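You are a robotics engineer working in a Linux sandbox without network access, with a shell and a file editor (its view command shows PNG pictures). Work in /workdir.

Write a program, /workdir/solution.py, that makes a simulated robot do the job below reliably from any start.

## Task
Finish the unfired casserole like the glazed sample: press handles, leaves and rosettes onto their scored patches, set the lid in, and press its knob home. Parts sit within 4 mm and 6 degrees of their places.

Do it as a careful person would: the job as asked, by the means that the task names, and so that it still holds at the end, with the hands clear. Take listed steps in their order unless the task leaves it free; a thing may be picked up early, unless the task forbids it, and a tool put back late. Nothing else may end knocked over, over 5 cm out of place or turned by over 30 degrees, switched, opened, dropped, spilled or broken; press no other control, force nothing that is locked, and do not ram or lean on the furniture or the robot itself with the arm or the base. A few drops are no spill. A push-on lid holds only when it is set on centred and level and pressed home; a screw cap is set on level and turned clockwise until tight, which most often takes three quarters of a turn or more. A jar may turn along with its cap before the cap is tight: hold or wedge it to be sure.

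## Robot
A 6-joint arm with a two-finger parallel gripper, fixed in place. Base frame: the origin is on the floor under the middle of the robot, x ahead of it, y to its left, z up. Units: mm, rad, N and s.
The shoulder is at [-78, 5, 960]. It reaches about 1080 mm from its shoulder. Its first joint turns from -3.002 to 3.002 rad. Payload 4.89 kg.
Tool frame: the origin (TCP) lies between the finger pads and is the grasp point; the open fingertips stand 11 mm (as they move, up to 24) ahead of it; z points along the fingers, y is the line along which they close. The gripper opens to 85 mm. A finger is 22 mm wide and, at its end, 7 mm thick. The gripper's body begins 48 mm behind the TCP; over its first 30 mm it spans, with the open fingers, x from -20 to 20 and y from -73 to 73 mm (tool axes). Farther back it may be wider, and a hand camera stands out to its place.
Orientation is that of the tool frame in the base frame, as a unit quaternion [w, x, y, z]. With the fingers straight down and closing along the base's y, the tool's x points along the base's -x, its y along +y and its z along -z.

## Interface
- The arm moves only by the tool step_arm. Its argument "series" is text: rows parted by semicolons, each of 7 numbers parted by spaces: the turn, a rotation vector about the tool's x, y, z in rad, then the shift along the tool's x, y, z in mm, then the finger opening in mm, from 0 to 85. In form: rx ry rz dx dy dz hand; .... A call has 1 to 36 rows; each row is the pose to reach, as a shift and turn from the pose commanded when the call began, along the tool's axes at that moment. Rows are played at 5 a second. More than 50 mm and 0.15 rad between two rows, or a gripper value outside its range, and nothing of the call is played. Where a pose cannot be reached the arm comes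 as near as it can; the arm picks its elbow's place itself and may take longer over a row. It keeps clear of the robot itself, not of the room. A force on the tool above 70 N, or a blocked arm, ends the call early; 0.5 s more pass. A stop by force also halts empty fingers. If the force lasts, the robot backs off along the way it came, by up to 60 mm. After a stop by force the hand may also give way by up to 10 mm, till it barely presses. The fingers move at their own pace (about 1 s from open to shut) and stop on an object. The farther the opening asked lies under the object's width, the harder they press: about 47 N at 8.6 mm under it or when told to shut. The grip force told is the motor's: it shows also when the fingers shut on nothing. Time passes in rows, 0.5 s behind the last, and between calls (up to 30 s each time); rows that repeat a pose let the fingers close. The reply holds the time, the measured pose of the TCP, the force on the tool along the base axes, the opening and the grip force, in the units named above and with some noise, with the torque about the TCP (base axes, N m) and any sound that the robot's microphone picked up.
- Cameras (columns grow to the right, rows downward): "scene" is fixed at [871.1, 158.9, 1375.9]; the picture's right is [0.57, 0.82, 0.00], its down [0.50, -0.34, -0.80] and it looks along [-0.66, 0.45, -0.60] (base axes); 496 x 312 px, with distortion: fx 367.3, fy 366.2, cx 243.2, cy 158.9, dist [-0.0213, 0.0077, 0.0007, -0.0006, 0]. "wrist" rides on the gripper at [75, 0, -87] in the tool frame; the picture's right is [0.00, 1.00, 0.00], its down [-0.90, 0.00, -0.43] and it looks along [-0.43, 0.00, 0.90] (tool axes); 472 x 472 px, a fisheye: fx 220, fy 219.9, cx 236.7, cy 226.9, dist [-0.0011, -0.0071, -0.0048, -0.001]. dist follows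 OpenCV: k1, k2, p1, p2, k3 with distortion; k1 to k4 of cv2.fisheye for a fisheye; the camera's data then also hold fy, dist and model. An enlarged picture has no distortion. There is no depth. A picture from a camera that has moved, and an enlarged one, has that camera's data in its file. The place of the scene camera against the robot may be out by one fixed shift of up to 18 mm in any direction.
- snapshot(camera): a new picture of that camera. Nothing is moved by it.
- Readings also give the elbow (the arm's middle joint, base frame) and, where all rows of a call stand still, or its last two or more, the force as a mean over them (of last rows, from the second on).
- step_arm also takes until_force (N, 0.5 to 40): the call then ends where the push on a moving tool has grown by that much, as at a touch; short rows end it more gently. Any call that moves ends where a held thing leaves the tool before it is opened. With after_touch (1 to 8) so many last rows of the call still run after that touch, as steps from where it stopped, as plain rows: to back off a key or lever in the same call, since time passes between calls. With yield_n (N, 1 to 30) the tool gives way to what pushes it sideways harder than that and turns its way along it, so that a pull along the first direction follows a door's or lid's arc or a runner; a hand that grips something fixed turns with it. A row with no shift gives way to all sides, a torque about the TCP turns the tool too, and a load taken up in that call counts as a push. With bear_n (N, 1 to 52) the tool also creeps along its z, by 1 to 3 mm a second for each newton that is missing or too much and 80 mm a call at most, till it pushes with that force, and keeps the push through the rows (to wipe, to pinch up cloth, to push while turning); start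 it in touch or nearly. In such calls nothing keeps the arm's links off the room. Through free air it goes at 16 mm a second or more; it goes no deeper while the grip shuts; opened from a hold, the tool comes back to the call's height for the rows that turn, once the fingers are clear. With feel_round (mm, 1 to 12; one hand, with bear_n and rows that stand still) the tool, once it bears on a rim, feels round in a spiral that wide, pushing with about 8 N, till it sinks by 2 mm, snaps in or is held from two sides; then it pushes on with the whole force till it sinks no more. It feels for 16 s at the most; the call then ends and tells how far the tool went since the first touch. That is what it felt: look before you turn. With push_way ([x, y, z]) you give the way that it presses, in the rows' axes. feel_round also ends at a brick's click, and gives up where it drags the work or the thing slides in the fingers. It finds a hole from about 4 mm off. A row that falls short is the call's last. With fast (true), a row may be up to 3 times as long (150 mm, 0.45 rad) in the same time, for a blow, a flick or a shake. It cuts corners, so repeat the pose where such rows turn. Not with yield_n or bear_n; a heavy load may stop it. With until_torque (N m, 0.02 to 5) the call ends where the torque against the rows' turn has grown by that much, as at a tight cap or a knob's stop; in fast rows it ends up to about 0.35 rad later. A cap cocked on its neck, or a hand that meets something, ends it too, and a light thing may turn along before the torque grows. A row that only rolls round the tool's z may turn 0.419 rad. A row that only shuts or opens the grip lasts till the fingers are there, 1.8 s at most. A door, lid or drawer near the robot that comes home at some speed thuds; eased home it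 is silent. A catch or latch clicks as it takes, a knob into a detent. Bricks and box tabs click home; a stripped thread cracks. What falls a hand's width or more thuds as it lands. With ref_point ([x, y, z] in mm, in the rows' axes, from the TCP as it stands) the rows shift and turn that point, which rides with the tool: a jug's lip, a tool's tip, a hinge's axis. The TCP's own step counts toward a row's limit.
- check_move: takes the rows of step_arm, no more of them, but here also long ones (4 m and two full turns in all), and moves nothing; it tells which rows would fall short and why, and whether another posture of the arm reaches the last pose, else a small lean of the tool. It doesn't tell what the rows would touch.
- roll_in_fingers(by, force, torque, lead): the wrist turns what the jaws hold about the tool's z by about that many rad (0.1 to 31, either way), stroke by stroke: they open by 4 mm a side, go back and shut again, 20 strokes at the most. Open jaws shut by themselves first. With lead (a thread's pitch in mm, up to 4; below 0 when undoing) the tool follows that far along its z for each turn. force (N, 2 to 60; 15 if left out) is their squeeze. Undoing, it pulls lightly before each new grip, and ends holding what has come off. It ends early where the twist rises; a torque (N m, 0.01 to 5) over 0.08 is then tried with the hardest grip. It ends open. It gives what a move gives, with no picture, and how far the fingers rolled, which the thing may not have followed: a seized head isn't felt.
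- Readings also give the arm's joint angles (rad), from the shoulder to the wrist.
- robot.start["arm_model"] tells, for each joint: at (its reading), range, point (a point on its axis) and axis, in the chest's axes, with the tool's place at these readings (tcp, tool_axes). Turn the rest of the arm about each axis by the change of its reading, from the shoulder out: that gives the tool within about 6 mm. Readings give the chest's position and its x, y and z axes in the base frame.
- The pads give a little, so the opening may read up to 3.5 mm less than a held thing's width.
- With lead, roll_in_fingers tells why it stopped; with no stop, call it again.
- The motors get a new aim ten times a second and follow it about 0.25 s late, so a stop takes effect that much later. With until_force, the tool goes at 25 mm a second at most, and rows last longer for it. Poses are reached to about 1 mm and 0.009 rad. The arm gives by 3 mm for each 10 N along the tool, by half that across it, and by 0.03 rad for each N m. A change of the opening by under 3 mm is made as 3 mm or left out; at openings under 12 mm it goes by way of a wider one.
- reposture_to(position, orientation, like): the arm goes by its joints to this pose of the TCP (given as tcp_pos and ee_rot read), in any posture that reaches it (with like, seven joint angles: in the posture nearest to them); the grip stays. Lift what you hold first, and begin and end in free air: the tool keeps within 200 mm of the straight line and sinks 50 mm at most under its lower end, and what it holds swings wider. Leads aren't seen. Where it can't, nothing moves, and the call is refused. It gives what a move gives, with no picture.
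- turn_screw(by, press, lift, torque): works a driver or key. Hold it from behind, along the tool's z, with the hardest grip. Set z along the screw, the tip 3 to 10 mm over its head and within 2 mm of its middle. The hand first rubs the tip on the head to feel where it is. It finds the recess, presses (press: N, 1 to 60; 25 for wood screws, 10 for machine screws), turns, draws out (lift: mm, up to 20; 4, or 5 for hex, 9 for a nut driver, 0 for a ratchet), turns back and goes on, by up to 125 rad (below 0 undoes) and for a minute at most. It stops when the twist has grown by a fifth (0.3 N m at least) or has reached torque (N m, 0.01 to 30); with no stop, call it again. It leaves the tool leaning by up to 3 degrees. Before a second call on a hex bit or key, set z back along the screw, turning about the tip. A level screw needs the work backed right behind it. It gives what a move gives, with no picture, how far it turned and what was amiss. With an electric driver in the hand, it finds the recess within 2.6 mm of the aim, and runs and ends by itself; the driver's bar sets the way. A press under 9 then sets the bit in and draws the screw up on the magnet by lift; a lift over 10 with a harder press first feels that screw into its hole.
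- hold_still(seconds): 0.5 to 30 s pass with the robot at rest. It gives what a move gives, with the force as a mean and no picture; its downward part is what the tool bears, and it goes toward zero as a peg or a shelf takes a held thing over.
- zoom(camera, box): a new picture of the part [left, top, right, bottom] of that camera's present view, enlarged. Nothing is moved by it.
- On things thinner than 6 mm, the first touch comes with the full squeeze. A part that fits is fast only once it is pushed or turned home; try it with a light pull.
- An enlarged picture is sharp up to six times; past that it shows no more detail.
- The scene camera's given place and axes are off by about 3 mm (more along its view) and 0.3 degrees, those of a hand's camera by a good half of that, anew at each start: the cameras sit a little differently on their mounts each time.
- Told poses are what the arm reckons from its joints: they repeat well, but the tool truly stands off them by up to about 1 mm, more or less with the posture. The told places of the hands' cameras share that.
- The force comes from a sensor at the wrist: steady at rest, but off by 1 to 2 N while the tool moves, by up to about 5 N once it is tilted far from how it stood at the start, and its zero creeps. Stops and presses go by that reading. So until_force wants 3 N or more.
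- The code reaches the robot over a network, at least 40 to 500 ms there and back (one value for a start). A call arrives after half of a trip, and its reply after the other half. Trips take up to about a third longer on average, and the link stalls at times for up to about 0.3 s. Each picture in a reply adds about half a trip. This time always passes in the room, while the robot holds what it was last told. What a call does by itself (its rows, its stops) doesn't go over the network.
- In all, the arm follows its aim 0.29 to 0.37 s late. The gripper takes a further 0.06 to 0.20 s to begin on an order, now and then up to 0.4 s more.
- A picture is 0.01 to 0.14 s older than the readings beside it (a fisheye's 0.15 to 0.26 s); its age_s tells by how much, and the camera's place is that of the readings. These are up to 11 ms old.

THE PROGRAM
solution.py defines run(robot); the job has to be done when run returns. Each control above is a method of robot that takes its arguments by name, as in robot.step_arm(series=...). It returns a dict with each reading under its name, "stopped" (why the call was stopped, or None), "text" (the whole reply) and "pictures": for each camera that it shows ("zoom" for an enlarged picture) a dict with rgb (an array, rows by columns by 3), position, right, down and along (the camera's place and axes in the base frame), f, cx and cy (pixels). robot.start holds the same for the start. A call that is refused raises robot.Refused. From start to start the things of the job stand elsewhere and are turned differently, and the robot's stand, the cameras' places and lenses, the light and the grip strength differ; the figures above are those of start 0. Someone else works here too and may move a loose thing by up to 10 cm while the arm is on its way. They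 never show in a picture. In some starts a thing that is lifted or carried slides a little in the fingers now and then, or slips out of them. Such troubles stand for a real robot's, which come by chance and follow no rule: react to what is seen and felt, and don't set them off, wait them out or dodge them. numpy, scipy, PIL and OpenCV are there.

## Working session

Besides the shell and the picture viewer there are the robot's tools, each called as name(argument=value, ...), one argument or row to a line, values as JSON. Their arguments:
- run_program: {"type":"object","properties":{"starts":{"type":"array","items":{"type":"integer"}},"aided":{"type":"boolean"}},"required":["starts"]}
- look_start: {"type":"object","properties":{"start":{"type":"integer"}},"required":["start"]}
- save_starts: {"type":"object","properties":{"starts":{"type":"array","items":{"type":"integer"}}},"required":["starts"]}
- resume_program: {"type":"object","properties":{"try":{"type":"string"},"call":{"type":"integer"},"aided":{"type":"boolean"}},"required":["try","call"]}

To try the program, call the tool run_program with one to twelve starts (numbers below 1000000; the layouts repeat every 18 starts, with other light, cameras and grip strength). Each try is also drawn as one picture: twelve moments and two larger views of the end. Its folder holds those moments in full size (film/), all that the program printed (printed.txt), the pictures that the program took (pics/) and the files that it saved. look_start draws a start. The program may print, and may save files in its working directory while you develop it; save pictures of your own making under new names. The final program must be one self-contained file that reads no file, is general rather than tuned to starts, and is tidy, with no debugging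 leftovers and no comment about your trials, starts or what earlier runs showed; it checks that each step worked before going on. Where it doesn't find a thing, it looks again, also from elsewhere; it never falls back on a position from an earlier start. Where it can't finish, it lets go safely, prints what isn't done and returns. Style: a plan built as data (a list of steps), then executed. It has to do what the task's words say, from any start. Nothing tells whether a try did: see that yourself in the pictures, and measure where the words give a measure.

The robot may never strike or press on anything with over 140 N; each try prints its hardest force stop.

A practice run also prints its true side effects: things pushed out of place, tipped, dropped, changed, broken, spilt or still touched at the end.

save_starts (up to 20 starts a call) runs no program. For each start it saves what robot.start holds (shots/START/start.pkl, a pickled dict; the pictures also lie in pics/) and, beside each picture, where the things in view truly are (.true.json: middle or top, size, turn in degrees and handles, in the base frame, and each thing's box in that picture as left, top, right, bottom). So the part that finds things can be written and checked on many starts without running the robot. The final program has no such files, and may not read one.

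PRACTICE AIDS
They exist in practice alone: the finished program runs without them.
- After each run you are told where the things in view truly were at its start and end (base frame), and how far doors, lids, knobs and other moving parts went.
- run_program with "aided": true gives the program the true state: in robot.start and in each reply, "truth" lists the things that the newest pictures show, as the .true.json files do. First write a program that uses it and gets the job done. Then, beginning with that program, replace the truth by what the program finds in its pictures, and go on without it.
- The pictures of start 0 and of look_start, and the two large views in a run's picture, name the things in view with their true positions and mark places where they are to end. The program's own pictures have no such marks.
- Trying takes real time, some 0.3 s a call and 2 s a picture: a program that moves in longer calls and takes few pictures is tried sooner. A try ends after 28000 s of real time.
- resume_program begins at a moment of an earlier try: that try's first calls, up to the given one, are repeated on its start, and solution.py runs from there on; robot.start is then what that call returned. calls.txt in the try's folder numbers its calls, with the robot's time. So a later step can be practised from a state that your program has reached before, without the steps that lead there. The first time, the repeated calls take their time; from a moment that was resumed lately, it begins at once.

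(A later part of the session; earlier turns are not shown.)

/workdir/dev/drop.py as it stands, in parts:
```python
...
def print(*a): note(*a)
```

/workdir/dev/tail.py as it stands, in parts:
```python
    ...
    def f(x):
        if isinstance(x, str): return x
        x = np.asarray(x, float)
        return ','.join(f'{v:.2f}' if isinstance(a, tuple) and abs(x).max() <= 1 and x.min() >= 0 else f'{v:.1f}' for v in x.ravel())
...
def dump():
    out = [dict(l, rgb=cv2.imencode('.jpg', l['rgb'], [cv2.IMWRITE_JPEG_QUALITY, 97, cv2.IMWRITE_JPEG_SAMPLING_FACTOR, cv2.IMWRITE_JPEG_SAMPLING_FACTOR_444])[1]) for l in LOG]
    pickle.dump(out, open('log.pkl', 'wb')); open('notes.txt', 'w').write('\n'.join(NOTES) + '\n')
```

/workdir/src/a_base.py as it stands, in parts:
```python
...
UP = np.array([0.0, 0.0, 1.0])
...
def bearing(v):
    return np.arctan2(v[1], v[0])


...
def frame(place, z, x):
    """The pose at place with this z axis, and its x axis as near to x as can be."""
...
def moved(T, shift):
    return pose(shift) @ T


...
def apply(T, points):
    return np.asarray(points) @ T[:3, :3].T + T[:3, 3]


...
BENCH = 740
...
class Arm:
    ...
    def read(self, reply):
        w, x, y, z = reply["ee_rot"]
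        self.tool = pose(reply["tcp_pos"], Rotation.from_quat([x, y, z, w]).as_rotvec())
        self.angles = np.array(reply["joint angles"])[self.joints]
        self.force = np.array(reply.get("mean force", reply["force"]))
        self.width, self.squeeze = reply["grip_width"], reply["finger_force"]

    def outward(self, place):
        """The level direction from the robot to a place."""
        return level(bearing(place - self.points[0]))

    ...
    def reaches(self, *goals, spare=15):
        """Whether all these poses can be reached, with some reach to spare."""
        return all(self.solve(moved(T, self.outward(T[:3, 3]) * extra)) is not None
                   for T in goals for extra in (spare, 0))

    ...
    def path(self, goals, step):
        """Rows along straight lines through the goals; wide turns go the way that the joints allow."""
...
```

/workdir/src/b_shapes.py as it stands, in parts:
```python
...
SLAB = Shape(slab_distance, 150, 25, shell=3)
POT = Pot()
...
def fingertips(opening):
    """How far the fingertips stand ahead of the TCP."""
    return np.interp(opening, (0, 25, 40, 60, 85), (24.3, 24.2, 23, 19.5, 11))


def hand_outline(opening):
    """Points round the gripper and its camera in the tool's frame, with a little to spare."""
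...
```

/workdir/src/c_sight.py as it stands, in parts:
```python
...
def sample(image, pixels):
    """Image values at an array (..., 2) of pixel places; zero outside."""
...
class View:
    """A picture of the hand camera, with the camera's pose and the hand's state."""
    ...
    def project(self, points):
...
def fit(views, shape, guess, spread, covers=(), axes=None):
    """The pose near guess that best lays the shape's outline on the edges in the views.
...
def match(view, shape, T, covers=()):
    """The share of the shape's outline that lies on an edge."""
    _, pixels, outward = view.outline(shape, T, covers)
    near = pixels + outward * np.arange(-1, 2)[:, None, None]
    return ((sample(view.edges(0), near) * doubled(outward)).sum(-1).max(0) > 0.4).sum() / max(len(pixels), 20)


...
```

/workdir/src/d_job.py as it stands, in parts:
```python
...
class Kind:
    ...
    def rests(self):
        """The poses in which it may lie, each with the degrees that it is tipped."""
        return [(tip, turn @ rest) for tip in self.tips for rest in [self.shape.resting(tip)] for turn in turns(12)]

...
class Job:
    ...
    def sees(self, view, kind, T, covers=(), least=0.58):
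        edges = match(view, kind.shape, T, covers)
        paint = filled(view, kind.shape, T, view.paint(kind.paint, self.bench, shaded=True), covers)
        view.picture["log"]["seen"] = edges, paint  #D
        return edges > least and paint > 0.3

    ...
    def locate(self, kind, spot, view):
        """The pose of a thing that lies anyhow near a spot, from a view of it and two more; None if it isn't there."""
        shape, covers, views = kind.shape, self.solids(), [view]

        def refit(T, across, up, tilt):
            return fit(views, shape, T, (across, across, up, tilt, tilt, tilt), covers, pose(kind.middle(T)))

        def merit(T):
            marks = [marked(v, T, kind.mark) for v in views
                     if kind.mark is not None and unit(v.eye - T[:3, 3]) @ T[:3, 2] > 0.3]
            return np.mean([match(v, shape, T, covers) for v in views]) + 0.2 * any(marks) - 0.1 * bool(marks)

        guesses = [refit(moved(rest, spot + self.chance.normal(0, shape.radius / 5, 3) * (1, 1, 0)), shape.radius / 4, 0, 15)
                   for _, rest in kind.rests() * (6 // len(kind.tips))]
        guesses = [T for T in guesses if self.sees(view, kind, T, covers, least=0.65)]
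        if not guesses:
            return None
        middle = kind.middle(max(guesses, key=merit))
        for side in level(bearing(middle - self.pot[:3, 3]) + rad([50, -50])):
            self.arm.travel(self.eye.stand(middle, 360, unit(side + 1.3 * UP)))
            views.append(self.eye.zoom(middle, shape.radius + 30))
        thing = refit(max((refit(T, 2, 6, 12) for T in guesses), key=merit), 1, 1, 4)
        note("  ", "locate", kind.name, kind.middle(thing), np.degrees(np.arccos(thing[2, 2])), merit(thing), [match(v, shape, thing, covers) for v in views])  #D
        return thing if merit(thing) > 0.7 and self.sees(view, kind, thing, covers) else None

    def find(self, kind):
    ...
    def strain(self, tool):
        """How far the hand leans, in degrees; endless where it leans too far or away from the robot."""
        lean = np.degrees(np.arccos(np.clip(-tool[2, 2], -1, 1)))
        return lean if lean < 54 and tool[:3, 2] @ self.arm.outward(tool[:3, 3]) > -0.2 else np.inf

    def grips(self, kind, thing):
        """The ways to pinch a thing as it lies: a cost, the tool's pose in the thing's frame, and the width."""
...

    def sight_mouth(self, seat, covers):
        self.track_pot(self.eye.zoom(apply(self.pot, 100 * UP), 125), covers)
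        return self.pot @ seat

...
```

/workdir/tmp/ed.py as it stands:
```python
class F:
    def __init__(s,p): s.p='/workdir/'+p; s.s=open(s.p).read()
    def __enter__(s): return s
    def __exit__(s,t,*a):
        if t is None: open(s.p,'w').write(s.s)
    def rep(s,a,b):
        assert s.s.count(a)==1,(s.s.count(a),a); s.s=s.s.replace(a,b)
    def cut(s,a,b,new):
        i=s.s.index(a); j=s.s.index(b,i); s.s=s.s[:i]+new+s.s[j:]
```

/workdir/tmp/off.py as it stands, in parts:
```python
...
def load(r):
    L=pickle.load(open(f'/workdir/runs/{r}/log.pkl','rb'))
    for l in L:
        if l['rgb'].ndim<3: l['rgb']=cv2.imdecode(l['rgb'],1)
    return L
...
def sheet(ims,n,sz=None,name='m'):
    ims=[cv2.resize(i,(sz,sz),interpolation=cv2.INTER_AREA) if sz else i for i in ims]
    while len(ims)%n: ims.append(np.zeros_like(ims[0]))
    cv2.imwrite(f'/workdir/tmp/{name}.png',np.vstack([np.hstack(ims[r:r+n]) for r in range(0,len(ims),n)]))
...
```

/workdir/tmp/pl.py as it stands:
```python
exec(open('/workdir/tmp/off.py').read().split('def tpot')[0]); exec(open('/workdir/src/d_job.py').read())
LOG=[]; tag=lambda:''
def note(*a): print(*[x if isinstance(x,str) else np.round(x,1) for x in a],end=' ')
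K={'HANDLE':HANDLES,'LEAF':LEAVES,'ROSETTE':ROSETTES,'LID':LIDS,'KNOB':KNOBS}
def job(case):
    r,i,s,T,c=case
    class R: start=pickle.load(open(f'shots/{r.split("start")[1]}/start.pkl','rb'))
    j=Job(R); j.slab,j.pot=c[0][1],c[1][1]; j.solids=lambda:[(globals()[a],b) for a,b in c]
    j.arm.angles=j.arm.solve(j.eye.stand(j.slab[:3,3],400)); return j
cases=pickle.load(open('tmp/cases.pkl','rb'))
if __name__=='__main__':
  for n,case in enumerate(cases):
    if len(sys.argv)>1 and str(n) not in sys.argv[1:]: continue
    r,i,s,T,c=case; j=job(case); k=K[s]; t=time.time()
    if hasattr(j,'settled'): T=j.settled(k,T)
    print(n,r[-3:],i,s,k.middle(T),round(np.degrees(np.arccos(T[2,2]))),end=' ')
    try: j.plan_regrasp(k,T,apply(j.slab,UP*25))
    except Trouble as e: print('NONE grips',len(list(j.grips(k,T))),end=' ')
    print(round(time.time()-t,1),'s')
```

run_program(
  starts=[25,26,28,30,31,32],
)

```text
start 25: the program ran to its end; ended at 580 s after 292 calls; force stops 0; side effects: none; picture: runs/071_start25/film.png
truly, at the start (base frame, mm): loop handle middle [449.0, 559.0, 780.0], turned 51.0 degrees; loop handle middle [512.0, 508.0, 780.0], turned 51.0 degrees; clay leaf middle [399.0, 496.0, 769.0], turned -39.0 degrees; clay leaf middle [461.0, 446.0, 769.0], turned -39.0 degrees; clay rosette middle [349.0, 434.0, 769.0], turned -39.0 degrees; clay rosette middle [411.0, 384.0, 769.0], turned -39.0 degrees; knobless lid middle [243.0, 919.0, 757.0], turned 118.0 degrees; clay knob middle [142.0, 728.0, 754.0], turned 5.0 degrees
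truly, at the end (base frame, mm): loop handle middle [380.0, 607.0, 843.0], turned 45.0 degrees; loop handle middle [241.0, 746.0, 844.0], turned 45.0 degrees; clay leaf middle [326.0, 588.0, 836.0], turned -171.0 degrees; clay leaf middle [221.0, 690.0, 836.0], turned 81.0 degrees; clay rosette middle [231.0, 634.0, 836.0], turned 27.0 degrees; clay rosette middle [272.0, 595.0, 836.0], turned 63.0 degrees; knobless lid middle [312.0, 676.0, 873.0], turned 104.0 degrees; clay knob middle [312.0, 676.0, 893.0], turned -9.0 degrees; unfired casserole middle [310.0, 677.0, 803.0], turned -45.0 degrees; slate slab middle [430.0, 471.0, 752.0], turned -39.0 degrees; glazed sample middle [456.0, 986.0, 929.0], turned -45.0 degrees
truly, parts that move: brown carton left top flap turns from 90 (shut) to 0 (open) degrees: 0 at the start, 0 to 0 on the way, 0 at the end; brown carton left wall turns from 90 (shut) to 0 (open) degrees: 2 at the start, 2 to 2 on the way, 2 at the end; brown carton left bottom flap turns from 90 (shut) to 0 (open) degrees: 0 at the start, 0 to 0 on the way, 0 at the end; brown carton front bottom flap turns from 90 (shut) to 0 (open) degrees: 0 at the start, 0 to 0 on the way, 0 at the end
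The casserole is finished. #124 c292

start 26: the program ran to its end; ended at 567 s after 295 calls; force stops 0; side effects: none; picture: runs/071_start26/film.png
truly, at the start (base frame, mm): loop handle middle [489.0, 575.0, 780.0], turned 44.0 degrees; loop handle middle [545.0, 518.0, 780.0], turned 44.0 degrees; clay leaf middle [432.0, 519.0, 769.0], turned -46.0 degrees; clay leaf middle [488.0, 462.0, 769.0], turned -46.0 degrees; clay rosette middle [375.0, 463.0, 769.0], turned -46.0 degrees; clay rosette middle [431.0, 406.0, 769.0], turned -46.0 degrees; knobless lid middle [152.0, 845.0, 757.0], turned -50.0 degrees; clay knob middle [105.0, 686.0, 754.0], turned -137.0 degrees; slate slab middle [460.0, 491.0, 752.0], turned -46.0 degrees; unfired casserole middle [315.0, 675.0, 803.0], turned -45.0 degrees; red tape gun middle [633.0, 342.0, 769.0], turned 55.0 degrees
truly, at the end (base frame, mm): loop handle middle [241.0, 745.0, 843.0], turned 45.0 degrees; loop handle middle [379.0, 606.0, 844.0], turned 45.0 degrees; clay leaf middle [221.0, 690.0, 836.0], turned -101.0 degrees; clay leaf middle [323.0, 587.0, 836.0], turned -171.0 degrees; clay rosette middle [230.0, 635.0, 836.0], turned 27.0 degrees; clay rosette middle [270.0, 596.0, 836.0], turned 64.0 degrees; knobless lid middle [310.0, 674.0, 873.0], turned -65.0 degrees; clay knob middle [310.0, 674.0, 893.0], turned -152.0 degrees; unfired casserole middle [310.0, 676.0, 803.0], turned -45.0 degrees; slate slab middle [460.0, 491.0, 752.0], turned -46.0 degrees; glazed sample middle [456.0, 986.0, 929.0], turned -45.0 degrees
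truly, parts that move: brown carton left top flap turns from 90 (shut) to 0 (open) degrees: 0 at the start, 0 to 0 on the way, 0 at the end; brown carton left wall turns from 90 (shut) to 0 (open) degrees: 2 at the start, 2 to 2 on the way, 2 at the end; brown carton front top flap turns from 90 (shut) to 0 (open) degrees: 0 at the start, 0 to 0 on the way, 0 at the end; brown carton left bottom flap turns from 90 (shut) to 0 (open) degrees: 0 at the start, 0 to 0 on the way, 0 at the end; brown carton front bottom flap turns from 90 (shut) to 0 (open) degrees: 0 at the start, 0 to 0 on the way, 0 at the end
The casserole is finished. #126 c295

start 28: the program ran to its end; ended at 558 s after 279 calls; force stops 0; side effects: none; picture: runs/071_start28/film.png
truly, at the start (base frame, mm): loop handle middle [555.0, 568.0, 780.0], turned 41.0 degrees; loop handle middle [607.0, 508.0, 780.0], turned 41.0 degrees; clay leaf middle [494.0, 516.0, 769.0], turned -49.0 degrees; clay leaf middle [546.0, 455.0, 769.0], turned -49.0 degrees; clay rosette middle [434.0, 464.0, 769.0], turned -49.0 degrees; clay rosette middle [486.0, 403.0, 769.0], turned -49.0 degrees; knobless lid middle [301.0, 934.0, 757.0], turned 103.0 degrees; clay knob middle [143.0, 748.0, 754.0], turned -154.0 degrees; slate slab middle [520.0, 486.0, 752.0], turned -49.0 degrees
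truly, at the end (base frame, mm): loop handle middle [314.0, 745.0, 843.0], turned 44.0 degrees; loop handle middle [452.0, 605.0, 844.0], turned 45.0 degrees; clay leaf middle [294.0, 688.0, 836.0], turned -99.0 degrees; clay leaf middle [396.0, 586.0, 836.0], turned -171.0 degrees; clay rosette middle [302.0, 634.0, 835.0], turned 27.0 degrees; clay rosette middle [343.0, 595.0, 836.0], turned 63.0 degrees; knobless lid middle [383.0, 676.0, 873.0], turned 89.0 degrees; clay knob middle [383.0, 676.0, 893.0], turned -168.0 degrees; unfired casserole middle [383.0, 675.0, 803.0], turned -45.0 degrees; slate slab middle [520.0, 486.0, 752.0], turned -49.0 degrees; glazed sample middle [527.0, 986.0, 929.0], turned -45.0 degrees
truly, parts that move: brown carton left top flap turns from 90 (shut) to 0 (open) degrees: 0 at the start, 0 to 0 on the way, 0 at the end; brown carton left wall turns from 90 (shut) to 0 (open) degrees: 2 at the start, 2 to 2 on the way, 2 at the end; brown carton front top flap turns from 90 (shut) to 0 (open) degrees: 0 at the start, 0 to 0 on the way, 0 at the end; brown carton left bottom flap turns from 90 (shut) to 0 (open) degrees: 0 at the start, 0 to 0 on the way, 0 at the end
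press on the second rosette: the rosette is not in the fingers #71 c173
The casserole is finished. #118 c279

start 30: the program ran to its end; ended at 527 s after 272 calls; force stops 0; side effects: none; picture: runs/071_start30/film.png
truly, at the start (base frame, mm): loop handle middle [497.0, 464.0, 780.0], turned 44.0 degrees; loop handle middle [552.0, 407.0, 780.0], turned 44.0 degrees; clay leaf middle [439.0, 409.0, 769.0], turned -46.0 degrees; clay leaf middle [495.0, 351.0, 769.0], turned -46.0 degrees; clay rosette middle [382.0, 353.0, 769.0], turned -46.0 degrees; clay rosette middle [437.0, 296.0, 769.0], turned -46.0 degrees; knobless lid middle [277.0, 818.0, 757.0], turned 151.0 degrees; clay knob middle [201.0, 676.0, 754.0], turned -179.0 degrees; slate slab middle [467.0, 380.0, 752.0], turned -46.0 degrees; unfired casserole middle [350.0, 569.0, 803.0], turned -45.0 degrees
truly, at the end (base frame, mm): loop handle middle [280.0, 639.0, 843.0], turned 44.0 degrees; loop handle middle [418.0, 500.0, 843.0], turned 45.0 degrees; clay leaf middle [260.0, 584.0, 836.0], turned -99.0 degrees; clay leaf middle [363.0, 481.0, 836.0], turned 9.0 degrees; clay rosette middle [307.0, 490.0, 836.0], turned 63.0 degrees; clay rosette middle [269.0, 529.0, 836.0], turned 29.0 degrees; knobless lid middle [348.0, 569.0, 873.0], turned 135.0 degrees; clay knob middle [348.0, 569.0, 893.0], turned 166.0 degrees; unfired casserole middle [349.0, 570.0, 803.0], turned -45.0 degrees; slate slab middle [467.0, 380.0, 752.0], turned -46.0 degrees; glazed sample middle [491.0, 880.0, 929.0], turned -45.0 degrees
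truly, parts that move: brown carton left top flap turns from 90 (shut) to 0 (open) degrees: 0 at the start, 0 to 0 on the way, 0 at the end; brown carton left wall turns from 90 (shut) to 0 (open) degrees: 2 at the start, 2 to 2 on the way, 2 at the end; brown carton left bottom flap turns from 90 (shut) to 0 (open) degrees: 0 at the start, 0 to 0 on the way, 0 at the end
The casserole is finished. #120 c272

start 31: the program ran to its end; ended at 798 s after 343 calls; force stops 0; side effects: none; picture: runs/071_start31/film.png
truly, at the start (base frame, mm): loop handle middle [444.0, 605.0, 780.0], turned 45.0 degrees; loop handle middle [500.0, 548.0, 780.0], turned 45.0 degrees; clay leaf middle [387.0, 548.0, 769.0], turned -45.0 degrees; clay leaf middle [444.0, 491.0, 769.0], turned -45.0 degrees; clay rosette middle [331.0, 491.0, 769.0], turned -45.0 degrees; clay rosette middle [387.0, 435.0, 769.0], turned -45.0 degrees; knobless lid middle [164.0, 916.0, 757.0], turned 65.0 degrees; clay knob middle [57.0, 639.0, 754.0], turned -125.0 degrees; red tape gun middle [562.0, 342.0, 769.0], turned 55.0 degrees; slate slab middle [416.0, 520.0, 752.0], turned -45.0 degrees
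truly, at the end (base frame, mm): loop handle middle [172.0, 743.0, 843.0], turned 45.0 degrees; loop handle middle [310.0, 605.0, 844.0], turned 45.0 degrees; clay leaf middle [152.0, 687.0, 835.0], turned -99.0 degrees; clay leaf middle [255.0, 586.0, 836.0], turned -171.0 degrees; clay rosette middle [161.0, 632.0, 835.0], turned 28.0 degrees; clay rosette middle [202.0, 593.0, 835.0], turned 63.0 degrees; knobless lid middle [241.0, 673.0, 873.0], turned 49.0 degrees; clay knob middle [241.0, 673.0, 893.0], turned -140.0 degrees; unfired casserole middle [241.0, 674.0, 803.0], turned -45.0 degrees; slate slab middle [416.0, 520.0, 752.0], turned -45.0 degrees; glazed sample middle [385.0, 986.0, 929.0], turned -45.0 degrees
truly, parts that move: brown carton left top flap turns from 90 (shut) to 0 (open) degrees: 0 at the start, 0 to 0 on the way, 0 at the end; brown carton left wall turns from 90 (shut) to 0 (open) degrees: 2 at the start, 2 to 2 on the way, 2 at the end; brown carton front top flap turns from 90 (shut) to 0 (open) degrees: 0 at the start, 0 to 0 on the way, 0 at the end; brown carton left bottom flap turns from 90 (shut) to 0 (open) degrees: 0 at the start, 0 to 0 on the way, 0 at the end; brown carton front bottom flap turns from 90 (shut) to 0 (open) degrees: 0 at the start, 0 to 0 on the way, 0 at the end
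press on the first handle: the handle is not where it was #8 c16
press on the first handle: the fingers met something beside the handle #15 c31
set the lid in: it slipped out of the fingers #115 c254
The casserole is finished. #152 c343

start 32: the program ran to its end; ended at 557 s after 272 calls; force stops 0; side effects: none; picture: runs/071_start32/film.png
truly, at the start (base frame, mm): loop handle middle [507.0, 522.0, 780.0], turned 43.0 degrees; loop handle middle [561.0, 464.0, 780.0], turned 43.0 degrees; clay leaf middle [448.0, 467.0, 769.0], turned -47.0 degrees; clay leaf middle [503.0, 409.0, 769.0], turned -47.0 degrees; clay rosette middle [390.0, 412.0, 769.0], turned -47.0 degrees; clay rosette middle [445.0, 354.0, 769.0], turned -47.0 degrees; knobless lid middle [233.0, 861.0, 757.0], turned -110.0 degrees; clay knob middle [56.0, 659.0, 754.0], turned -39.0 degrees; unfired casserole middle [315.0, 605.0, 803.0], turned -45.0 degrees
truly, at the end (base frame, mm): loop handle middle [382.0, 536.0, 844.0], turned 45.0 degrees; loop handle middle [244.0, 675.0, 843.0], turned 45.0 degrees; clay leaf middle [224.0, 619.0, 836.0], turned -100.0 degrees; clay leaf middle [327.0, 516.0, 837.0], turned 9.0 degrees; clay rosette middle [232.0, 564.0, 836.0], turned 26.0 degrees; clay rosette middle [272.0, 524.0, 836.0], turned 63.0 degrees; knobless lid middle [312.0, 603.0, 873.0], turned -125.0 degrees; clay knob middle [312.0, 603.0, 893.0], turned -54.0 degrees; unfired casserole middle [313.0, 605.0, 803.0], turned -45.0 degrees; slate slab middle [476.0, 438.0, 752.0], turned -47.0 degrees; glazed sample middle [456.0, 916.0, 929.0], turned -45.0 degrees
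truly, parts that move: brown carton left top flap turns from 90 (shut) to 0 (open) degrees: 0 at the start, 0 to 0 on the way, 0 at the end; brown carton left wall turns from 90 (shut) to 0 (open) degrees: 2 at the start, 2 to 2 on the way, 2 at the end; brown carton front top flap turns from 90 (shut) to 0 (open) degrees: 0 at the start, 0 to 0 on the way, 0 at the end; brown carton left bottom flap turns from 90 (shut) to 0 (open) degrees: 0 at the start, 0 to 0 on the way, 0 at the end
press on the second leaf: the leaf is not where it was #41 c91
The casserole is finished. #123 c272
```

```bash
cd /workdir && grep -n -B6 -A14 "not in the fingers" runs/071_start28/notes.txt | cut -c1-150; echo; sed -n 1,22p runs/071_start31/notes.txt | cut -c1-150; grep -n -A16 "slipped" runs/071_start31/notes.txt | cut -c1-150
```

```text
35-   check 0.4,0.2,-0.0,0.0 0.88,0.82 #62 c151
36-   found rosette 431.4,463.8,765.0 -4.2 #64 c154
37-rosette at 433.0,463.1,765.0 lean 0.00 23.9 17.9 #66 c159
38-   touch -0.2,-1.4,0.1,-0.0 proud -1.5 #69 c167
39-   force 5.0 #69 c168
40-   eased -0.1,-1.4,0.2,0.2 gap 0.56 #71 c171
41:press on the second rosette: the rosette is not in the fingers #71 c173
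42-   check 0.0,-1.7,-0.0,0.1 0.93,0.99 #73 c180
43-   check -1.5,0.2,-1.5,-0.1 0.72,1.00 #75 c183
44-   check 0.2,-0.8,-2.1,-0.9 0.79,1.00 #77 c187
45-   check -1.3,0.6,-0.0,-0.0 0.98,1.00 #79 c191
46-   check 1.4,-0.2,0.0,0.7 0.98,1.00 #81 c194
47-   check 0.46,0.20,0.00,0.15 0.87,0.83 #83 c197
48-   check 0.4,-1.4,-0.0,0.2 0.93,0.98 #85 c200
49-   found lid 299.4,932.7,740.0 0.00 #87 c203
50-lid at 300.7,932.8,740.0 lean 20.0 15.5 40.8 #89 c208
51-   in hand 0.8,-0.0,-1.2,-0.0,-0.3 #90 c210
52-   touch -0.4,-0.0,-0.2 #91 c215
53-   check -0.5,-0.6,0.0,0.0 0.93,0.93 #93 c220
54-   found knob 142.2,746.9,740.0 0.00 #95 c224
55-knob at 143.2,747.6,740.0 lean 0.00 37.6 40.4 #97 c229

survey 0.99,0.24,0.79,0.48 #1 c2
   lid 162.8,913.8 420.8,979.8 #1 c2
   knob 57.8,637.8 -59.2,880.8 #1 c2
pot 243.9,674.6 -135.0 mount -0.6,-0.9,-0.1 0.93,0.90,0.94 #5 c11
   found handle 499.9,548.0,765.0 44.9 #7 c14
press on the first handle: the handle is not where it was #8 c16
   check -2.2,6.2,-3.8,9.6 0.35,0.91 #10 c21
   check 2.0,-6.6,1.5,-3.3 0.21,0.23 #12 c24
   found handle 442.9,604.3,765.0 45.1 #14 c28
press on the first handle: the fingers met something beside the handle #15 c31
   check -1.1,2.9,-0.2,-0.6 0.25,0.82 #17 c36
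   check 5.5,-7.8,-1.4,5.7 0.17,0.16 #19 c39
   found handle 453.2,576.2,765.0 45.0 #21 c43
handle at 453.8,576.3,765.0 lean 0.00 11.2 25.5 #23 c48
   touch 1.0,-0.8,-0.4,-0.1 proud 0.67 #26 c56
   force 2.6 #26 c57
   eased 0.9,-0.8,-0.2,-0.2 gap 2.2 #28 c60
   check -0.7,0.6,-1.7,0.4 0.81,1.00 #30 c65
   locate handle 443.4,604.3,780.9 0.53 0.93 0.83,0.96,0.98 #43 c82
   regrasp 11951.0 -22.8 lean 0.53 0.00 w 11.4 tip 0.00 room 13.6 #44 c84
   width 11.2 28.5 #44 c87
   found handle 491.5,546.9,765.0 -7.5 #46 c98
60:set the lid in: it slipped out of the fingers #115 c254
61-   check -2.3,3.6,0.0,-0.0 0.58,1.00 #117 c262
62-   check 1.9,-1.5,0.0,0.0 0.83,1.00 #119 c265
63-   found lid 164.1,916.2,740.0 0.00 #121 c268
64-lid at 164.9,916.2,740.0 lean 10.0 16.0 48.7 #123 c273
65-   in hand 0.4,-0.4,-0.7,-0.0,-0.1 #124 c275
66-   touch 0.8,-0.1,-0.3 #125 c280
67-   check 0.6,0.3,0.0,-0.0 0.94,0.99 #127 c285
68-   found knob 56.2,638.7,740.0 0.00 #129 c288
69-knob at 57.2,639.6,740.0 lean 0.00 37.2 47.1 #131 c293
70-   in hand -0.0,-0.7,-0.4,0.0,0.8 #132 c295
71-   lid 0.7,-0.2 #134 c297
72-   touch -0.2,-0.3,1.1 #134 c301
73-      heard: snap #134 c310
74-   snap 36.0 #134 c310
75-   check 1.4,0.1,0.0,0.0 0.88,1.00 #136 c316
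76-   check -0.7,0.2,-1.7,0.3 0.75,1.00 #138 c319
```

```bash
cd /workdir && cat tmp/off.py | head -30; cat tmp/sh.py; cat > tmp/fo.py <<'E'
exec(open('/workdir/tmp/off.py').read().split('def tpot')[0])
L=pickle.load(open('runs/071_start30/log.pkl','rb'))
print([(i,l['tag'],round(l['w'])) for i,l in enumerate(L[:16])])
E
python tmp/fo.py
```

```text
import sys,pickle,time,glob,re
exec(''.join(open('/workdir/src/'+f).read() for f in ('a_base.py','b_shapes.py','c_sight.py')))
np.set_printoptions(precision=1,suppress=True,linewidth=200)
RUNS=['039_start1','040_start0','040_start5','040_start10','040_start14','040_start16']
def load(r):
    L=pickle.load(open(f'/workdir/runs/{r}/log.pkl','rb'))
    for l in L:
        if l['rgb'].ndim<3: l['rgb']=cv2.imdecode(l['rgb'],1)
    return L
def V(l,m=np.zeros(3)):
    v=View(l,l['tool'],l['w'],m); v.l=l; return v
def draw(v,items,txt='',k=1):
    im=np.ascontiguousarray(v.picture['rgb'][...,::-1]); im=cv2.resize(im,None,fx=k,fy=k,interpolation=cv2.INTER_CUBIC)
    for (s,T,*c),col in zip(items,[(255,255,0),(255,0,255),(0,0,255),(0,255,0)]*3):
        for p in v.outline(s,T,*c)[1]: cv2.circle(im,tuple(np.int32(((p+.5)*k-.5)*16)),8,col,-1,cv2.LINE_AA,4)
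    cv2.putText(im,txt,(4,14),0,0.5,(255,255,255),1,cv2.LINE_AA); return im
def sheet(ims,n,sz=None,name='m'):
    ims=[cv2.resize(i,(sz,sz),interpolation=cv2.INTER_AREA) if sz else i for i in ims]
    while len(ims)%n: ims.append(np.zeros_like(ims[0]))
    cv2.imwrite(f'/workdir/tmp/{name}.png',np.vstack([np.hstack(ims[r:r+n]) for r in range(0,len(ims),n)]))
def tpot(l):
    t=[t for t in l['truth'] if t['name']=='unfired casserole']
    return pose((*t[0]['centre'][:2],740),UP*rad(t[0]['yaw']+270)) if t else l['pot']
def tpart(l,name):
    v=V(l); c=[t for t in l['truth'] if t['name']==name and t['centre'][2]<800]
    t=min(c,key=lambda t:norm(v.project(np.array(t['centre']))-236)); return pose((*t['centre'][:2],round(t['foot_top_z'][0]/5)*5),UP*rad(t['yaw']))
def diff(A,B): D=inv(A)@B; return np.r_[D[:3,3],np.degrees(turn_of(D))]
NAMES={'loop handle':HANDLE,'clay leaf':LEAF,'clay rosette':ROSETTE,'knobless lid':LID,'clay knob':KNOB}
MOUNTS=dict(zip(RUNS,pickle.load(open('/workdir/tmp/mounts.pkl','rb'))))
def VM(l,r):
# sh.py RUN idx-list ncols size [raw]
import sys,pickle
exec(open('/workdir/tmp/off.py').read().split('def tpot')[0])
def sheet(ims,n,sz=None,name='m'):
    ims=[cv2.resize(i,(sz,sz),interpolation=cv2.INTER_AREA) if sz else i for i in ims]
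    while len(ims)%n: ims.append(np.zeros_like(ims[0]))
    cv2.imwrite(f'/workdir/tmp/{name}.png',np.vstack([np.hstack(ims[r:r+n]) for r in range(0,len(ims),n)]))
def LV(l): return View(l,l['tool'],l['w'],l['mount'])
def render(l,i,sz,raw=False):
    v=LV(l); k=sz/l['rgb'].shape[1]; im=cv2.resize(np.ascontiguousarray(l['rgb'][...,::-1]),(sz,sz),interpolation=cv2.INTER_AREA if k<1 else cv2.INTER_CUBIC)
    if not raw:
        for (s,T,g,cov),col in zip(l['fits'][-2:],[(255,255,0),(255,0,255)]):
            for p in v.outline(globals()[s],T,[(globals()[a],b) for a,b in cov])[1]: cv2.circle(im,tuple(np.int32(((p+.5)*k-.5)*16)),8,col,-1,cv2.LINE_AA,4)
    cv2.putText(im,f"{i} {l['tag'].split()[0]} "+' '.join(f'{x:.2f}' for x in l.get('seen',())),(4,14),0,0.5,(255,255,255),1,cv2.LINE_AA); return im
if __name__=='__main__' and len(sys.argv)>3:
    ims=[]
    for spec in sys.argv[1].split('+'):
        r,idx=spec.split(':'); L=load(r)
        for part in idx.split(','):
            a,*b=part.split('-'); ims+=[render(L[i],i,int(sys.argv[3]),len(sys.argv)>4) for i in range(int(a),min(len(L),int((b or [a])[0])+1))]
    sheet(ims,int(sys.argv[2]))
[(0, '__init__ __init__', 85), (1, 'survey finish', 85), (2, 'measure_pot survey', 85), (3, 'look_at_pot measure_pot', 85), (4, 'look_at_pot measure_pot', 85), (5, 'look_at_pot measure_pot', 85), (6, 'look_for find', 85), (7, 'look_for find', 85), (8, 'take pick', 25), (9, 'take pick', 25), (10, 'press_on finish', 11), (11, 'look_at_patch touch_patch', 11), (12, 'look_at_patch touch_patch', 11), (13, 'look_at_patch stick', 15), (14, 'look_at_patch stick', 15), (15, 'look_at_pot is_done', 85)]
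```

```bash
cd /workdir && cat > tmp/fo.py <<'E'
exec(open('/workdir/tmp/off.py').read().split('def tpot')[0])
L=load('071_start30'); ims=[]
idx=[i for i,l in enumerate(L) if l['tag'].startswith('press_on') or l['tag'].startswith('sight_mouth')]
for i in [idx[0],idx[4],idx[-1],1]:
    l=L[i]; v=View(l,l['tool'],l['w'],L[-1]['mount']); k=4
    y,b=np.meshgrid(np.arange(-20,90,1/k),np.arange(90,-10,-1/k))
    P=np.stack([np.full_like(y,11),y,fingertips(l['w'])-b],-1)
    im=sample(l['rgb'].astype(np.float32),v.project(apply(l['tool'],P)))
    im=np.ascontiguousarray((255*(im/255)**0.55).astype(np.uint8)[...,::-1])
    for p in hand_outline(l['w']):
        if p[0]==0: cv2.circle(im,(int((p[1]+20)*k),int((90-(fingertips(l['w'])-p[2]))*k)),2,(0,0,255),-1)
    for g in range(0,90,10): cv2.line(im,(0,(90-g)*k),(12,(90-g)*k),(0,255,255)); cv2.line(im,((g+20)*k,388),((g+20)*k,400),(0,255,255))
    cv2.putText(im,str(l['w']),(20,14),0,0.5,(255,255,255)); ims.append(im)
sheet(ims,2)
E
python tmp/fo.py
```

```text
(no output)
```

View /workdir/tmp/m.png

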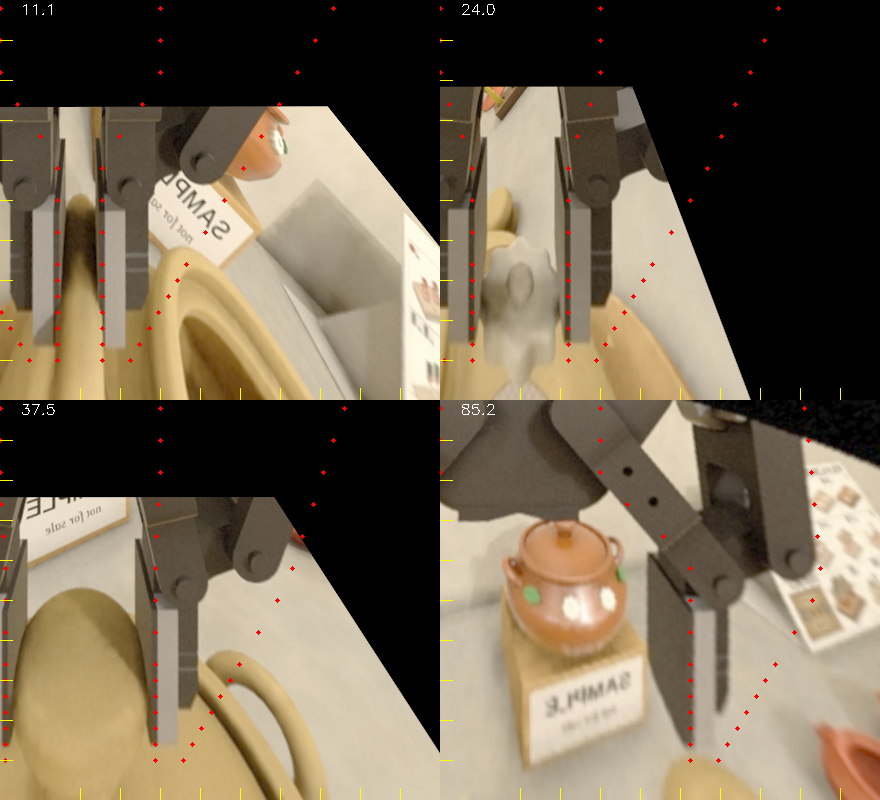

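```bash
cd /workdir && grep -n -A28 "def drag_out" tmp/src_068/d_job.py; python - <<'E'
import sys; sys.path.insert(0,'tmp')
from ed import F
with F('src/d_job.py') as f:
    f.rep('''        return thing if merit(thing) > 0.7 and self.sees(view, kind, thing, covers) else None
''','''        return self.settled(kind, thing) if merit(thing) > 0.7 and self.sees(view, kind, thing, covers) else None

    def settled(self, kind, thing):
        """The thing brought to rest on the bench, the bat or the slab, if it nearly does."""
        lowest = apply(thing, kind.shape.points)[:, 2].min() - BENCH
        lift = min((top - lowest for top in (0, 8.2, 25)), key=abs)
        return moved(thing, lift * UP) if abs(lift) < 3 else thing
''')
E
python tmp/pl.py 2>&1 | cut -c1-200; python - <<'E'
import pickle,json,glob,numpy as np
cases=pickle.load(open('/workdir/tmp/cases.pkl','rb'))
for n in (0,6,9,17):
    r,i,s,T,c=cases[n]; t=[t for t in json.load(open(glob.glob(f'/workdir/shots/{r[-3:]}/pics/*scene.true.json')[0])) if 'slab' in t['name']] if 1 else 0
    print(c[0][1][:3,3],np.degrees(np.arctan2(c[0][1][1,0],c[0][1][0,0])),t)
E
```

```text
381:    def drag_out(self, form, thing):
382-        """Rest the shut fingers on a part that lies too near the pot or the slab, and draw it into the open."""
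383-        arm, centre = self.arm, self.pot[:3, 3]
384-        ways = level(rad(np.arange(0, 360, 15)))
385-        ends = thing[:3, 3] + 25 * ways
386-        room = np.minimum(norm((ends - centre)[:, :2], axis=1) - POT.radius, slab_distance(apply(inv(self.slab), ends)))
387-        way, top = ways[room.argmax()], apply(thing, form.shape.points[form.shape.normals[:, 2] > 0.95])
388-        tops = top[np.argsort(norm(top - form.middle(thing), axis=1))[::len(top) // 12]]
389-        near = -arm.outward(thing[:3, 3])
390-        backs = (unit(UP + lean * side) for lean in np.arange(0, 1, 0.15) for side in (near, level(bearing(thing[:3, 3] - centre))))
391-        tools = (frame(place + fingertips(0) * back, -back, near) for back in backs for place in tops)
392-        tool = next((T for T in tools if self.is_clear(T, 0) and arm.reaches(T)), None)
393-        if tool is None:
394-            raise Trouble(f"the {form.name} lies out of reach")
395-        self.haunts[self.sought].insert(0, thing[:3, 3])
396-        arm.travel(tool @ pose(-60 * UP), hand=0)
397-        arm.move(moved(tool, 12 * UP))
398-        arm.feel(-UP, 20, force=2.5, step=1)
399-        arm.play(arm.path([moved(arm.aim, 25 * way)], 2), bear_n=3)
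400-        arm.withdraw(-45 * tool[:3, 2])
401-
402-    def turn_up(self, form, thing):
403-        """Pinch a fallen part with the hand leaning low, roll the hand half round, and set the part down again.
404-
405-        A handle then stands on its feet. A flat part stands on its edge, and is tipped over onto its back.
406-        """
407-        arm, hold, flat = self.arm, form.hold(rad(46)), form.mark is not None
408-        base = self.handiest(thing @ form.base(), form.folds, hold, 60)
409-        if base is None:
0 100 37 HANDLE [553.1 568.6 780.7] 0    regrasp 10713 -21.7 lean 0.4 0.0 w 11.4 tip 0.0 room 19.8 4.9 s
1 100 89 LEAF [403.2 513.  744.2] 0    regrasp 24 2.6 lean 0.5 0.0 w 31.5 tip 0.0 room 0.9 0.6 s
2 100 156 LEAF [402.3 511.7 743.3] 27 NONE grips 0 1.1 s
3 100 557 LID [366.6 723.  882.9] 0    regrasp 4606 -21.7 lean 0.4 0.0 w 15.6 tip 0.0 room 22.9 1.8 s
4 100 583 KNOB [217.5 768.7 754.1] 180    regrasp 8358 161.2 lean 0.9 0.5 w 37.2 tip 180.0 room 7.0 5.1 s
5 100 600 KNOB [521.1 482.6 779.1] 179    regrasp 10383 160.2 lean 0.6 0.0 w 37.2 tip 180.0 room 3.9 5.5 s
6 101 39 HANDLE [367.3 620.8 754.4] 144 NONE grips 6 5.1 s
7 101 291 LEAF [292.6 572.9 744.6] 178    regrasp 132 169.7 lean 2.2 0.0 w 31.5 tip 180.0 room 2.3 0.5 s
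8 101 311 LEAF [422.8 533.9 769.7] 178    regrasp 958 169.7 lean 2.4 0.0 w 31.5 tip 180.0 room 2.4 0.6 s
9 102 32 HANDLE [520.1 406.6 780.9] 1    regrasp 13311 -22.8 lean 0.8 0.0 w 11.4 tip 0.0 room 13.5 4.6 s
10 102 138 LEAF [372.3 420.9 744.8] 5 NONE grips 0 1.2 s
11 102 265 LEAF [372.  421.  744.6] 177 NONE grips 0 1.1 s
12 102 300 ROSETTE [303.8 429.1 743.9] 179    regrasp 1245 123.8 lean 44.9 45.0 w 23.5 tip 90.0 room 1.5 2.5 s
13 102 318 ROSETTE [283.2 431.5 744. ] 179    regrasp 1470 170.3 lean 1.1 0.0 w 23.5 tip 180.0 room 2.1 2.6 s
14 102 332 ROSETTE [465.8 380.  768.8] 180    regrasp 3744 170.1 lean 0.5 0.0 w 23.5 tip 180.0 room 2.2 3.0 s
15 102 360 ROSETTE [470.4 383.3 777.1] 90    regrasp 2020 55.0 lean 46.7 43.4 w 23.5 tip 0.0 room 1.0 1.6 s
16 102 421 KNOB [397.3 685.9 757.3] 68 NONE grips 0 4.0 s
17 103 37 HANDLE [319.3 581.7 750.4] 116    regrasp 116 87.4 lean 20.8 2.5 w 56 tip 95.0 room 0.4 1.8 s
18 103 73 HANDLE [316.  565.1 754.1] 142    regrasp 42 99.7 lean 17.0 47.5 w 56 tip 95.0 room 5.5 2.7 s
19 103 87 HANDLE [466.  569.5 772.1] 98    regrasp 2225 66.1 lean 0.9 2.5 w 56 tip 95.0 room 5.7 2.2 s
20 103 291 LEAF [266.4 528.9 748.6] 86 NONE grips 0 1.1 s
21 103 347 LEAF [266.5 529.2 748.6] 87 NONE grips 0 1.1 s
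22 103 449 ROSETTE [198.5 579.9 752.2] 179    regrasp 262 185.0 lean 20.4 20.9 w 23.5 tip 180.0 room 2.2 2.4 s
23 103 518 KNOB [  9.9 791.4 754.1] 179    regrasp 10259 160.9 lean 0.3 0.5 w 37.2 tip 180.0 room 4.1 5.7 s
24 103 535 KNOB [415.9 519.1 779.1] 179    regrasp 10104 160.0 lean 0.6 0.0 w 37.2 tip 180.0 room 4.0 5.6 sTraceback (most recent call last):
  File "<stdin>", line 4, in <module>
TypeError: string indices must be integers, not 'str'
```

```bash
cd /workdir && cat > tmp/p2.py <<'E'
__name__='x'
exec(open('/workdir/tmp/pl.py').read())
for n in (14,12):
    case=cases[n]; r,i,s,T,c=case; j=job(case); k=K[s]; T=j.settled(k,T); arm=j.arm; place=apply(j.slab,UP*25)
    G=list(j.grips(k,T))
    sl=lambda P: round(np.degrees(np.arctan2(P[2,0],-P[2,2])))
    print(n,sorted({sl(T@h) for _,h,_ in G}))
    ends=[(tip, frame(place, UP, -arm.outward(place)) @ rest) for tip, rest in k.rests() if tip==90]
    from collections import Counter
    C=Counter()
    for (cost,h,w),(tip,e) in product(G,ends):
        if j.strain(e@h)<90:
            drop=max(0, place[2] - apply(e @ h, hand_outline(w))[:, 2].min()); E=moved(e@h,drop*UP)
            C[sl(T@h),sl(E),round(drop),arm.reaches(T@h,spare=5),arm.reaches(E,spare=5)]+=1
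    print(C)
print(arm.limits, arm.points, arm.axes)
print(json.load(open(glob.glob('shots/100/pics/*scene.true.json')[0])).keys() if (json:=__import__('json')) else 0)
E
python tmp/p2.py
```

```text
14 [-52, -51, -47, -46, -45, -43, -40, -39, -37, -36, -32, -31, -30, -28, -25, -24, -23, -22, -21, -17, -16, -15, -14, -13, -10, -9, -8, -7, -6, -5, -2, -1, 0, 1, 2, 5, 6, 7, 8, 9, 10, 13, 14, 15, 16, 17, 20, 21, 22, 23, 24, 25, 28, 30, 31, 32, 35, 36, 37, 39, 40, 43, 45, 46, 47, 51, 52, 54]
Counter({(47, -43, 8, True, True): 7, (-47, 43, 8, True, True): 7})
12 [-50, -46, -45, -44, -43, -42, -38, -37, -35, -31, -29, -28, -27, -23, -22, -20, -16, -14, -12, -8, -7, -5, -1, 1, 3, 5, 7, 8, 12, 14, 16, 20, 22, 23, 27, 28, 29, 31, 35, 37, 38, 42, 43, 44, 45, 46, 50, 51, 52, 53]
Counter({(37, -53, 12, True, True): 7, (45, -45, 2, True, True): 7, (52, -38, 0, True, True): 7, (-45, 45, 2, True, True): 7, (-37, 52, 4, True, True): 7, (-43, 47, 8, True, True): 7, (50, -39, 7, True, True): 7, (43, -47, 8, True, True): 6, (43, -47, 8, True, False): 1})
[[-3.   3. ]
 [-1.7  2. ]
 [ 0.   2.9]
 [-1.2  4.8]
 [-3.   3. ]
 [-3.1  3.1]] [[  60.1    0.2  960.1]
 [  76.4  137.2  960.1]
 [  63.2    6.9 1385.1]
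 [ 440.8  -38.1 1289.8]
 [ 455.8   88.  1289.8]
 [ 555.1   76.  1189.8]] [[ 0.   0.   1. ]
 [ 0.1  1.   0. ]
 [ 0.1  1.   0. ]
 [-0.1 -1.   0. ]
 [-1.   0.1 -0. ]
 [ 0.  -0.  -1. ]]
dict_keys(['time_s', 'things'])
```

```bash
cd /workdir && python - <<'E'
import pickle,json,glob,numpy as np
np.set_printoptions(precision=1,suppress=True)
cases=pickle.load(open('/workdir/tmp/cases.pkl','rb'))
for n in (0,6,9,17):
    r,i,s,T,c=cases[n]; t=[t for t in json.load(open(glob.glob(f'/workdir/shots/{r[-3:]}/pics/*scene.true.json')[0]))['things'] if 'slab' in t['name']]
    print(r,c[0][1][:3,3],np.degrees(np.arctan2(c[0][1][1,0],c[0][1][0,0])).round(1),t[0]['centre'],t[0]['yaw'],t[0].get('size'))
E
python tmp/sh.py 069_start100:154+069_start101:37+069_start102:136,263,419+069_start103:35,289,447 4 300
```

```text
Traceback (most recent call last):
  File "<stdin>", line 6, in <module>
IndexError: list index out of range
```

View /workdir/tmp/m.png

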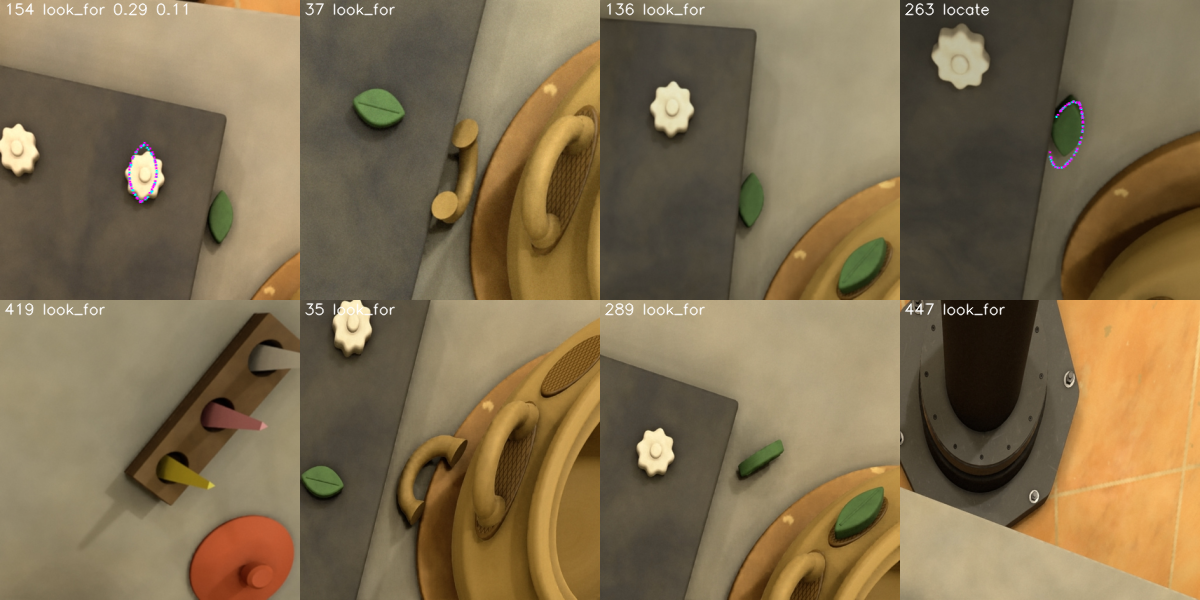

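```bash
cd /workdir && cat > tmp/p3.py <<'E'
__name__='x'
exec(open('/workdir/tmp/pl.py').read())
import json
new={}
for r in sorted({c[0] for c in cases}):
    L=load(r); c=[c for c in cases if c[0]==r][0][4]; S=c[0][1]
    t=[t for f in glob.glob(f'shots/{r[-3:]}/pics/*.true.json') for t in json.load(open(f))['things'] if 'slab' in t['name']]
    print(r,S[:2,3],round(np.degrees(bearing(S[:3,0])),1),[(t['centre'],t['yaw'],t['size']) for t in t[:1]],L[-1]['mount'])
    for l in [l for l in L if l['tag'].startswith('free_place')][:3]:
        v=View(l,l['tool'],l['w'],l['mount']); F=fit([v],SLAB,S,(4,4,0,0,0,1.5),[(POT,c[1][1])])
        print('   ',F[:2,3],round(np.degrees(bearing(F[:3,0])),1),round(match(v,SLAB,F),2)); new[r]=F
cases=[(r,i,s,T,[('SLAB',new[r]),*c[1:]]) for r,i,s,T,c in cases]
pickle.dump(cases,open('tmp/cases.pkl','wb'))
E
python tmp/p3.py
```

```text
069_start100 [519.3 483.4] 130.5 [] [-0.7  0.1  0.9]
    [519.5 485.5] 130.9 0.99
    [519.  485.5] 130.9 0.99
    [518.9 485.6] 130.9 0.97
069_start101 [420.1 533.6] 135.5 [([422.0, 537.0, 752.0], -45.0, [170.0, 240.0, 25.0])] [-1.3 -1.8  0.2]
    [421.7 535.6] 135.5 0.93
    [421.8 535.6] 135.4 0.94
    [421.7 535.3] 135.5 0.93
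069_start102 [464.3 380.4] 133.7 [([467.0, 380.0, 752.0], -46.0, [170.0, 240.0, 25.0])] [-1.2 -1.8  2.1]
    [466.9 381.3] 133.9 0.97
    [466.7 381.2] 133.9 0.98
    [467.2 381.1] 133.9 1.0
069_start103 [412.4 517.8] 135.4 [([416.0, 520.0, 752.0], -45.0, [170.0, 240.0, 25.0])] [-3.  -2.4  3.9]
    [416.1 520.5] 135.1 0.97
    [416.1 520.5] 135.1 0.97
    [415.8 520.4] 135.1 0.95
```

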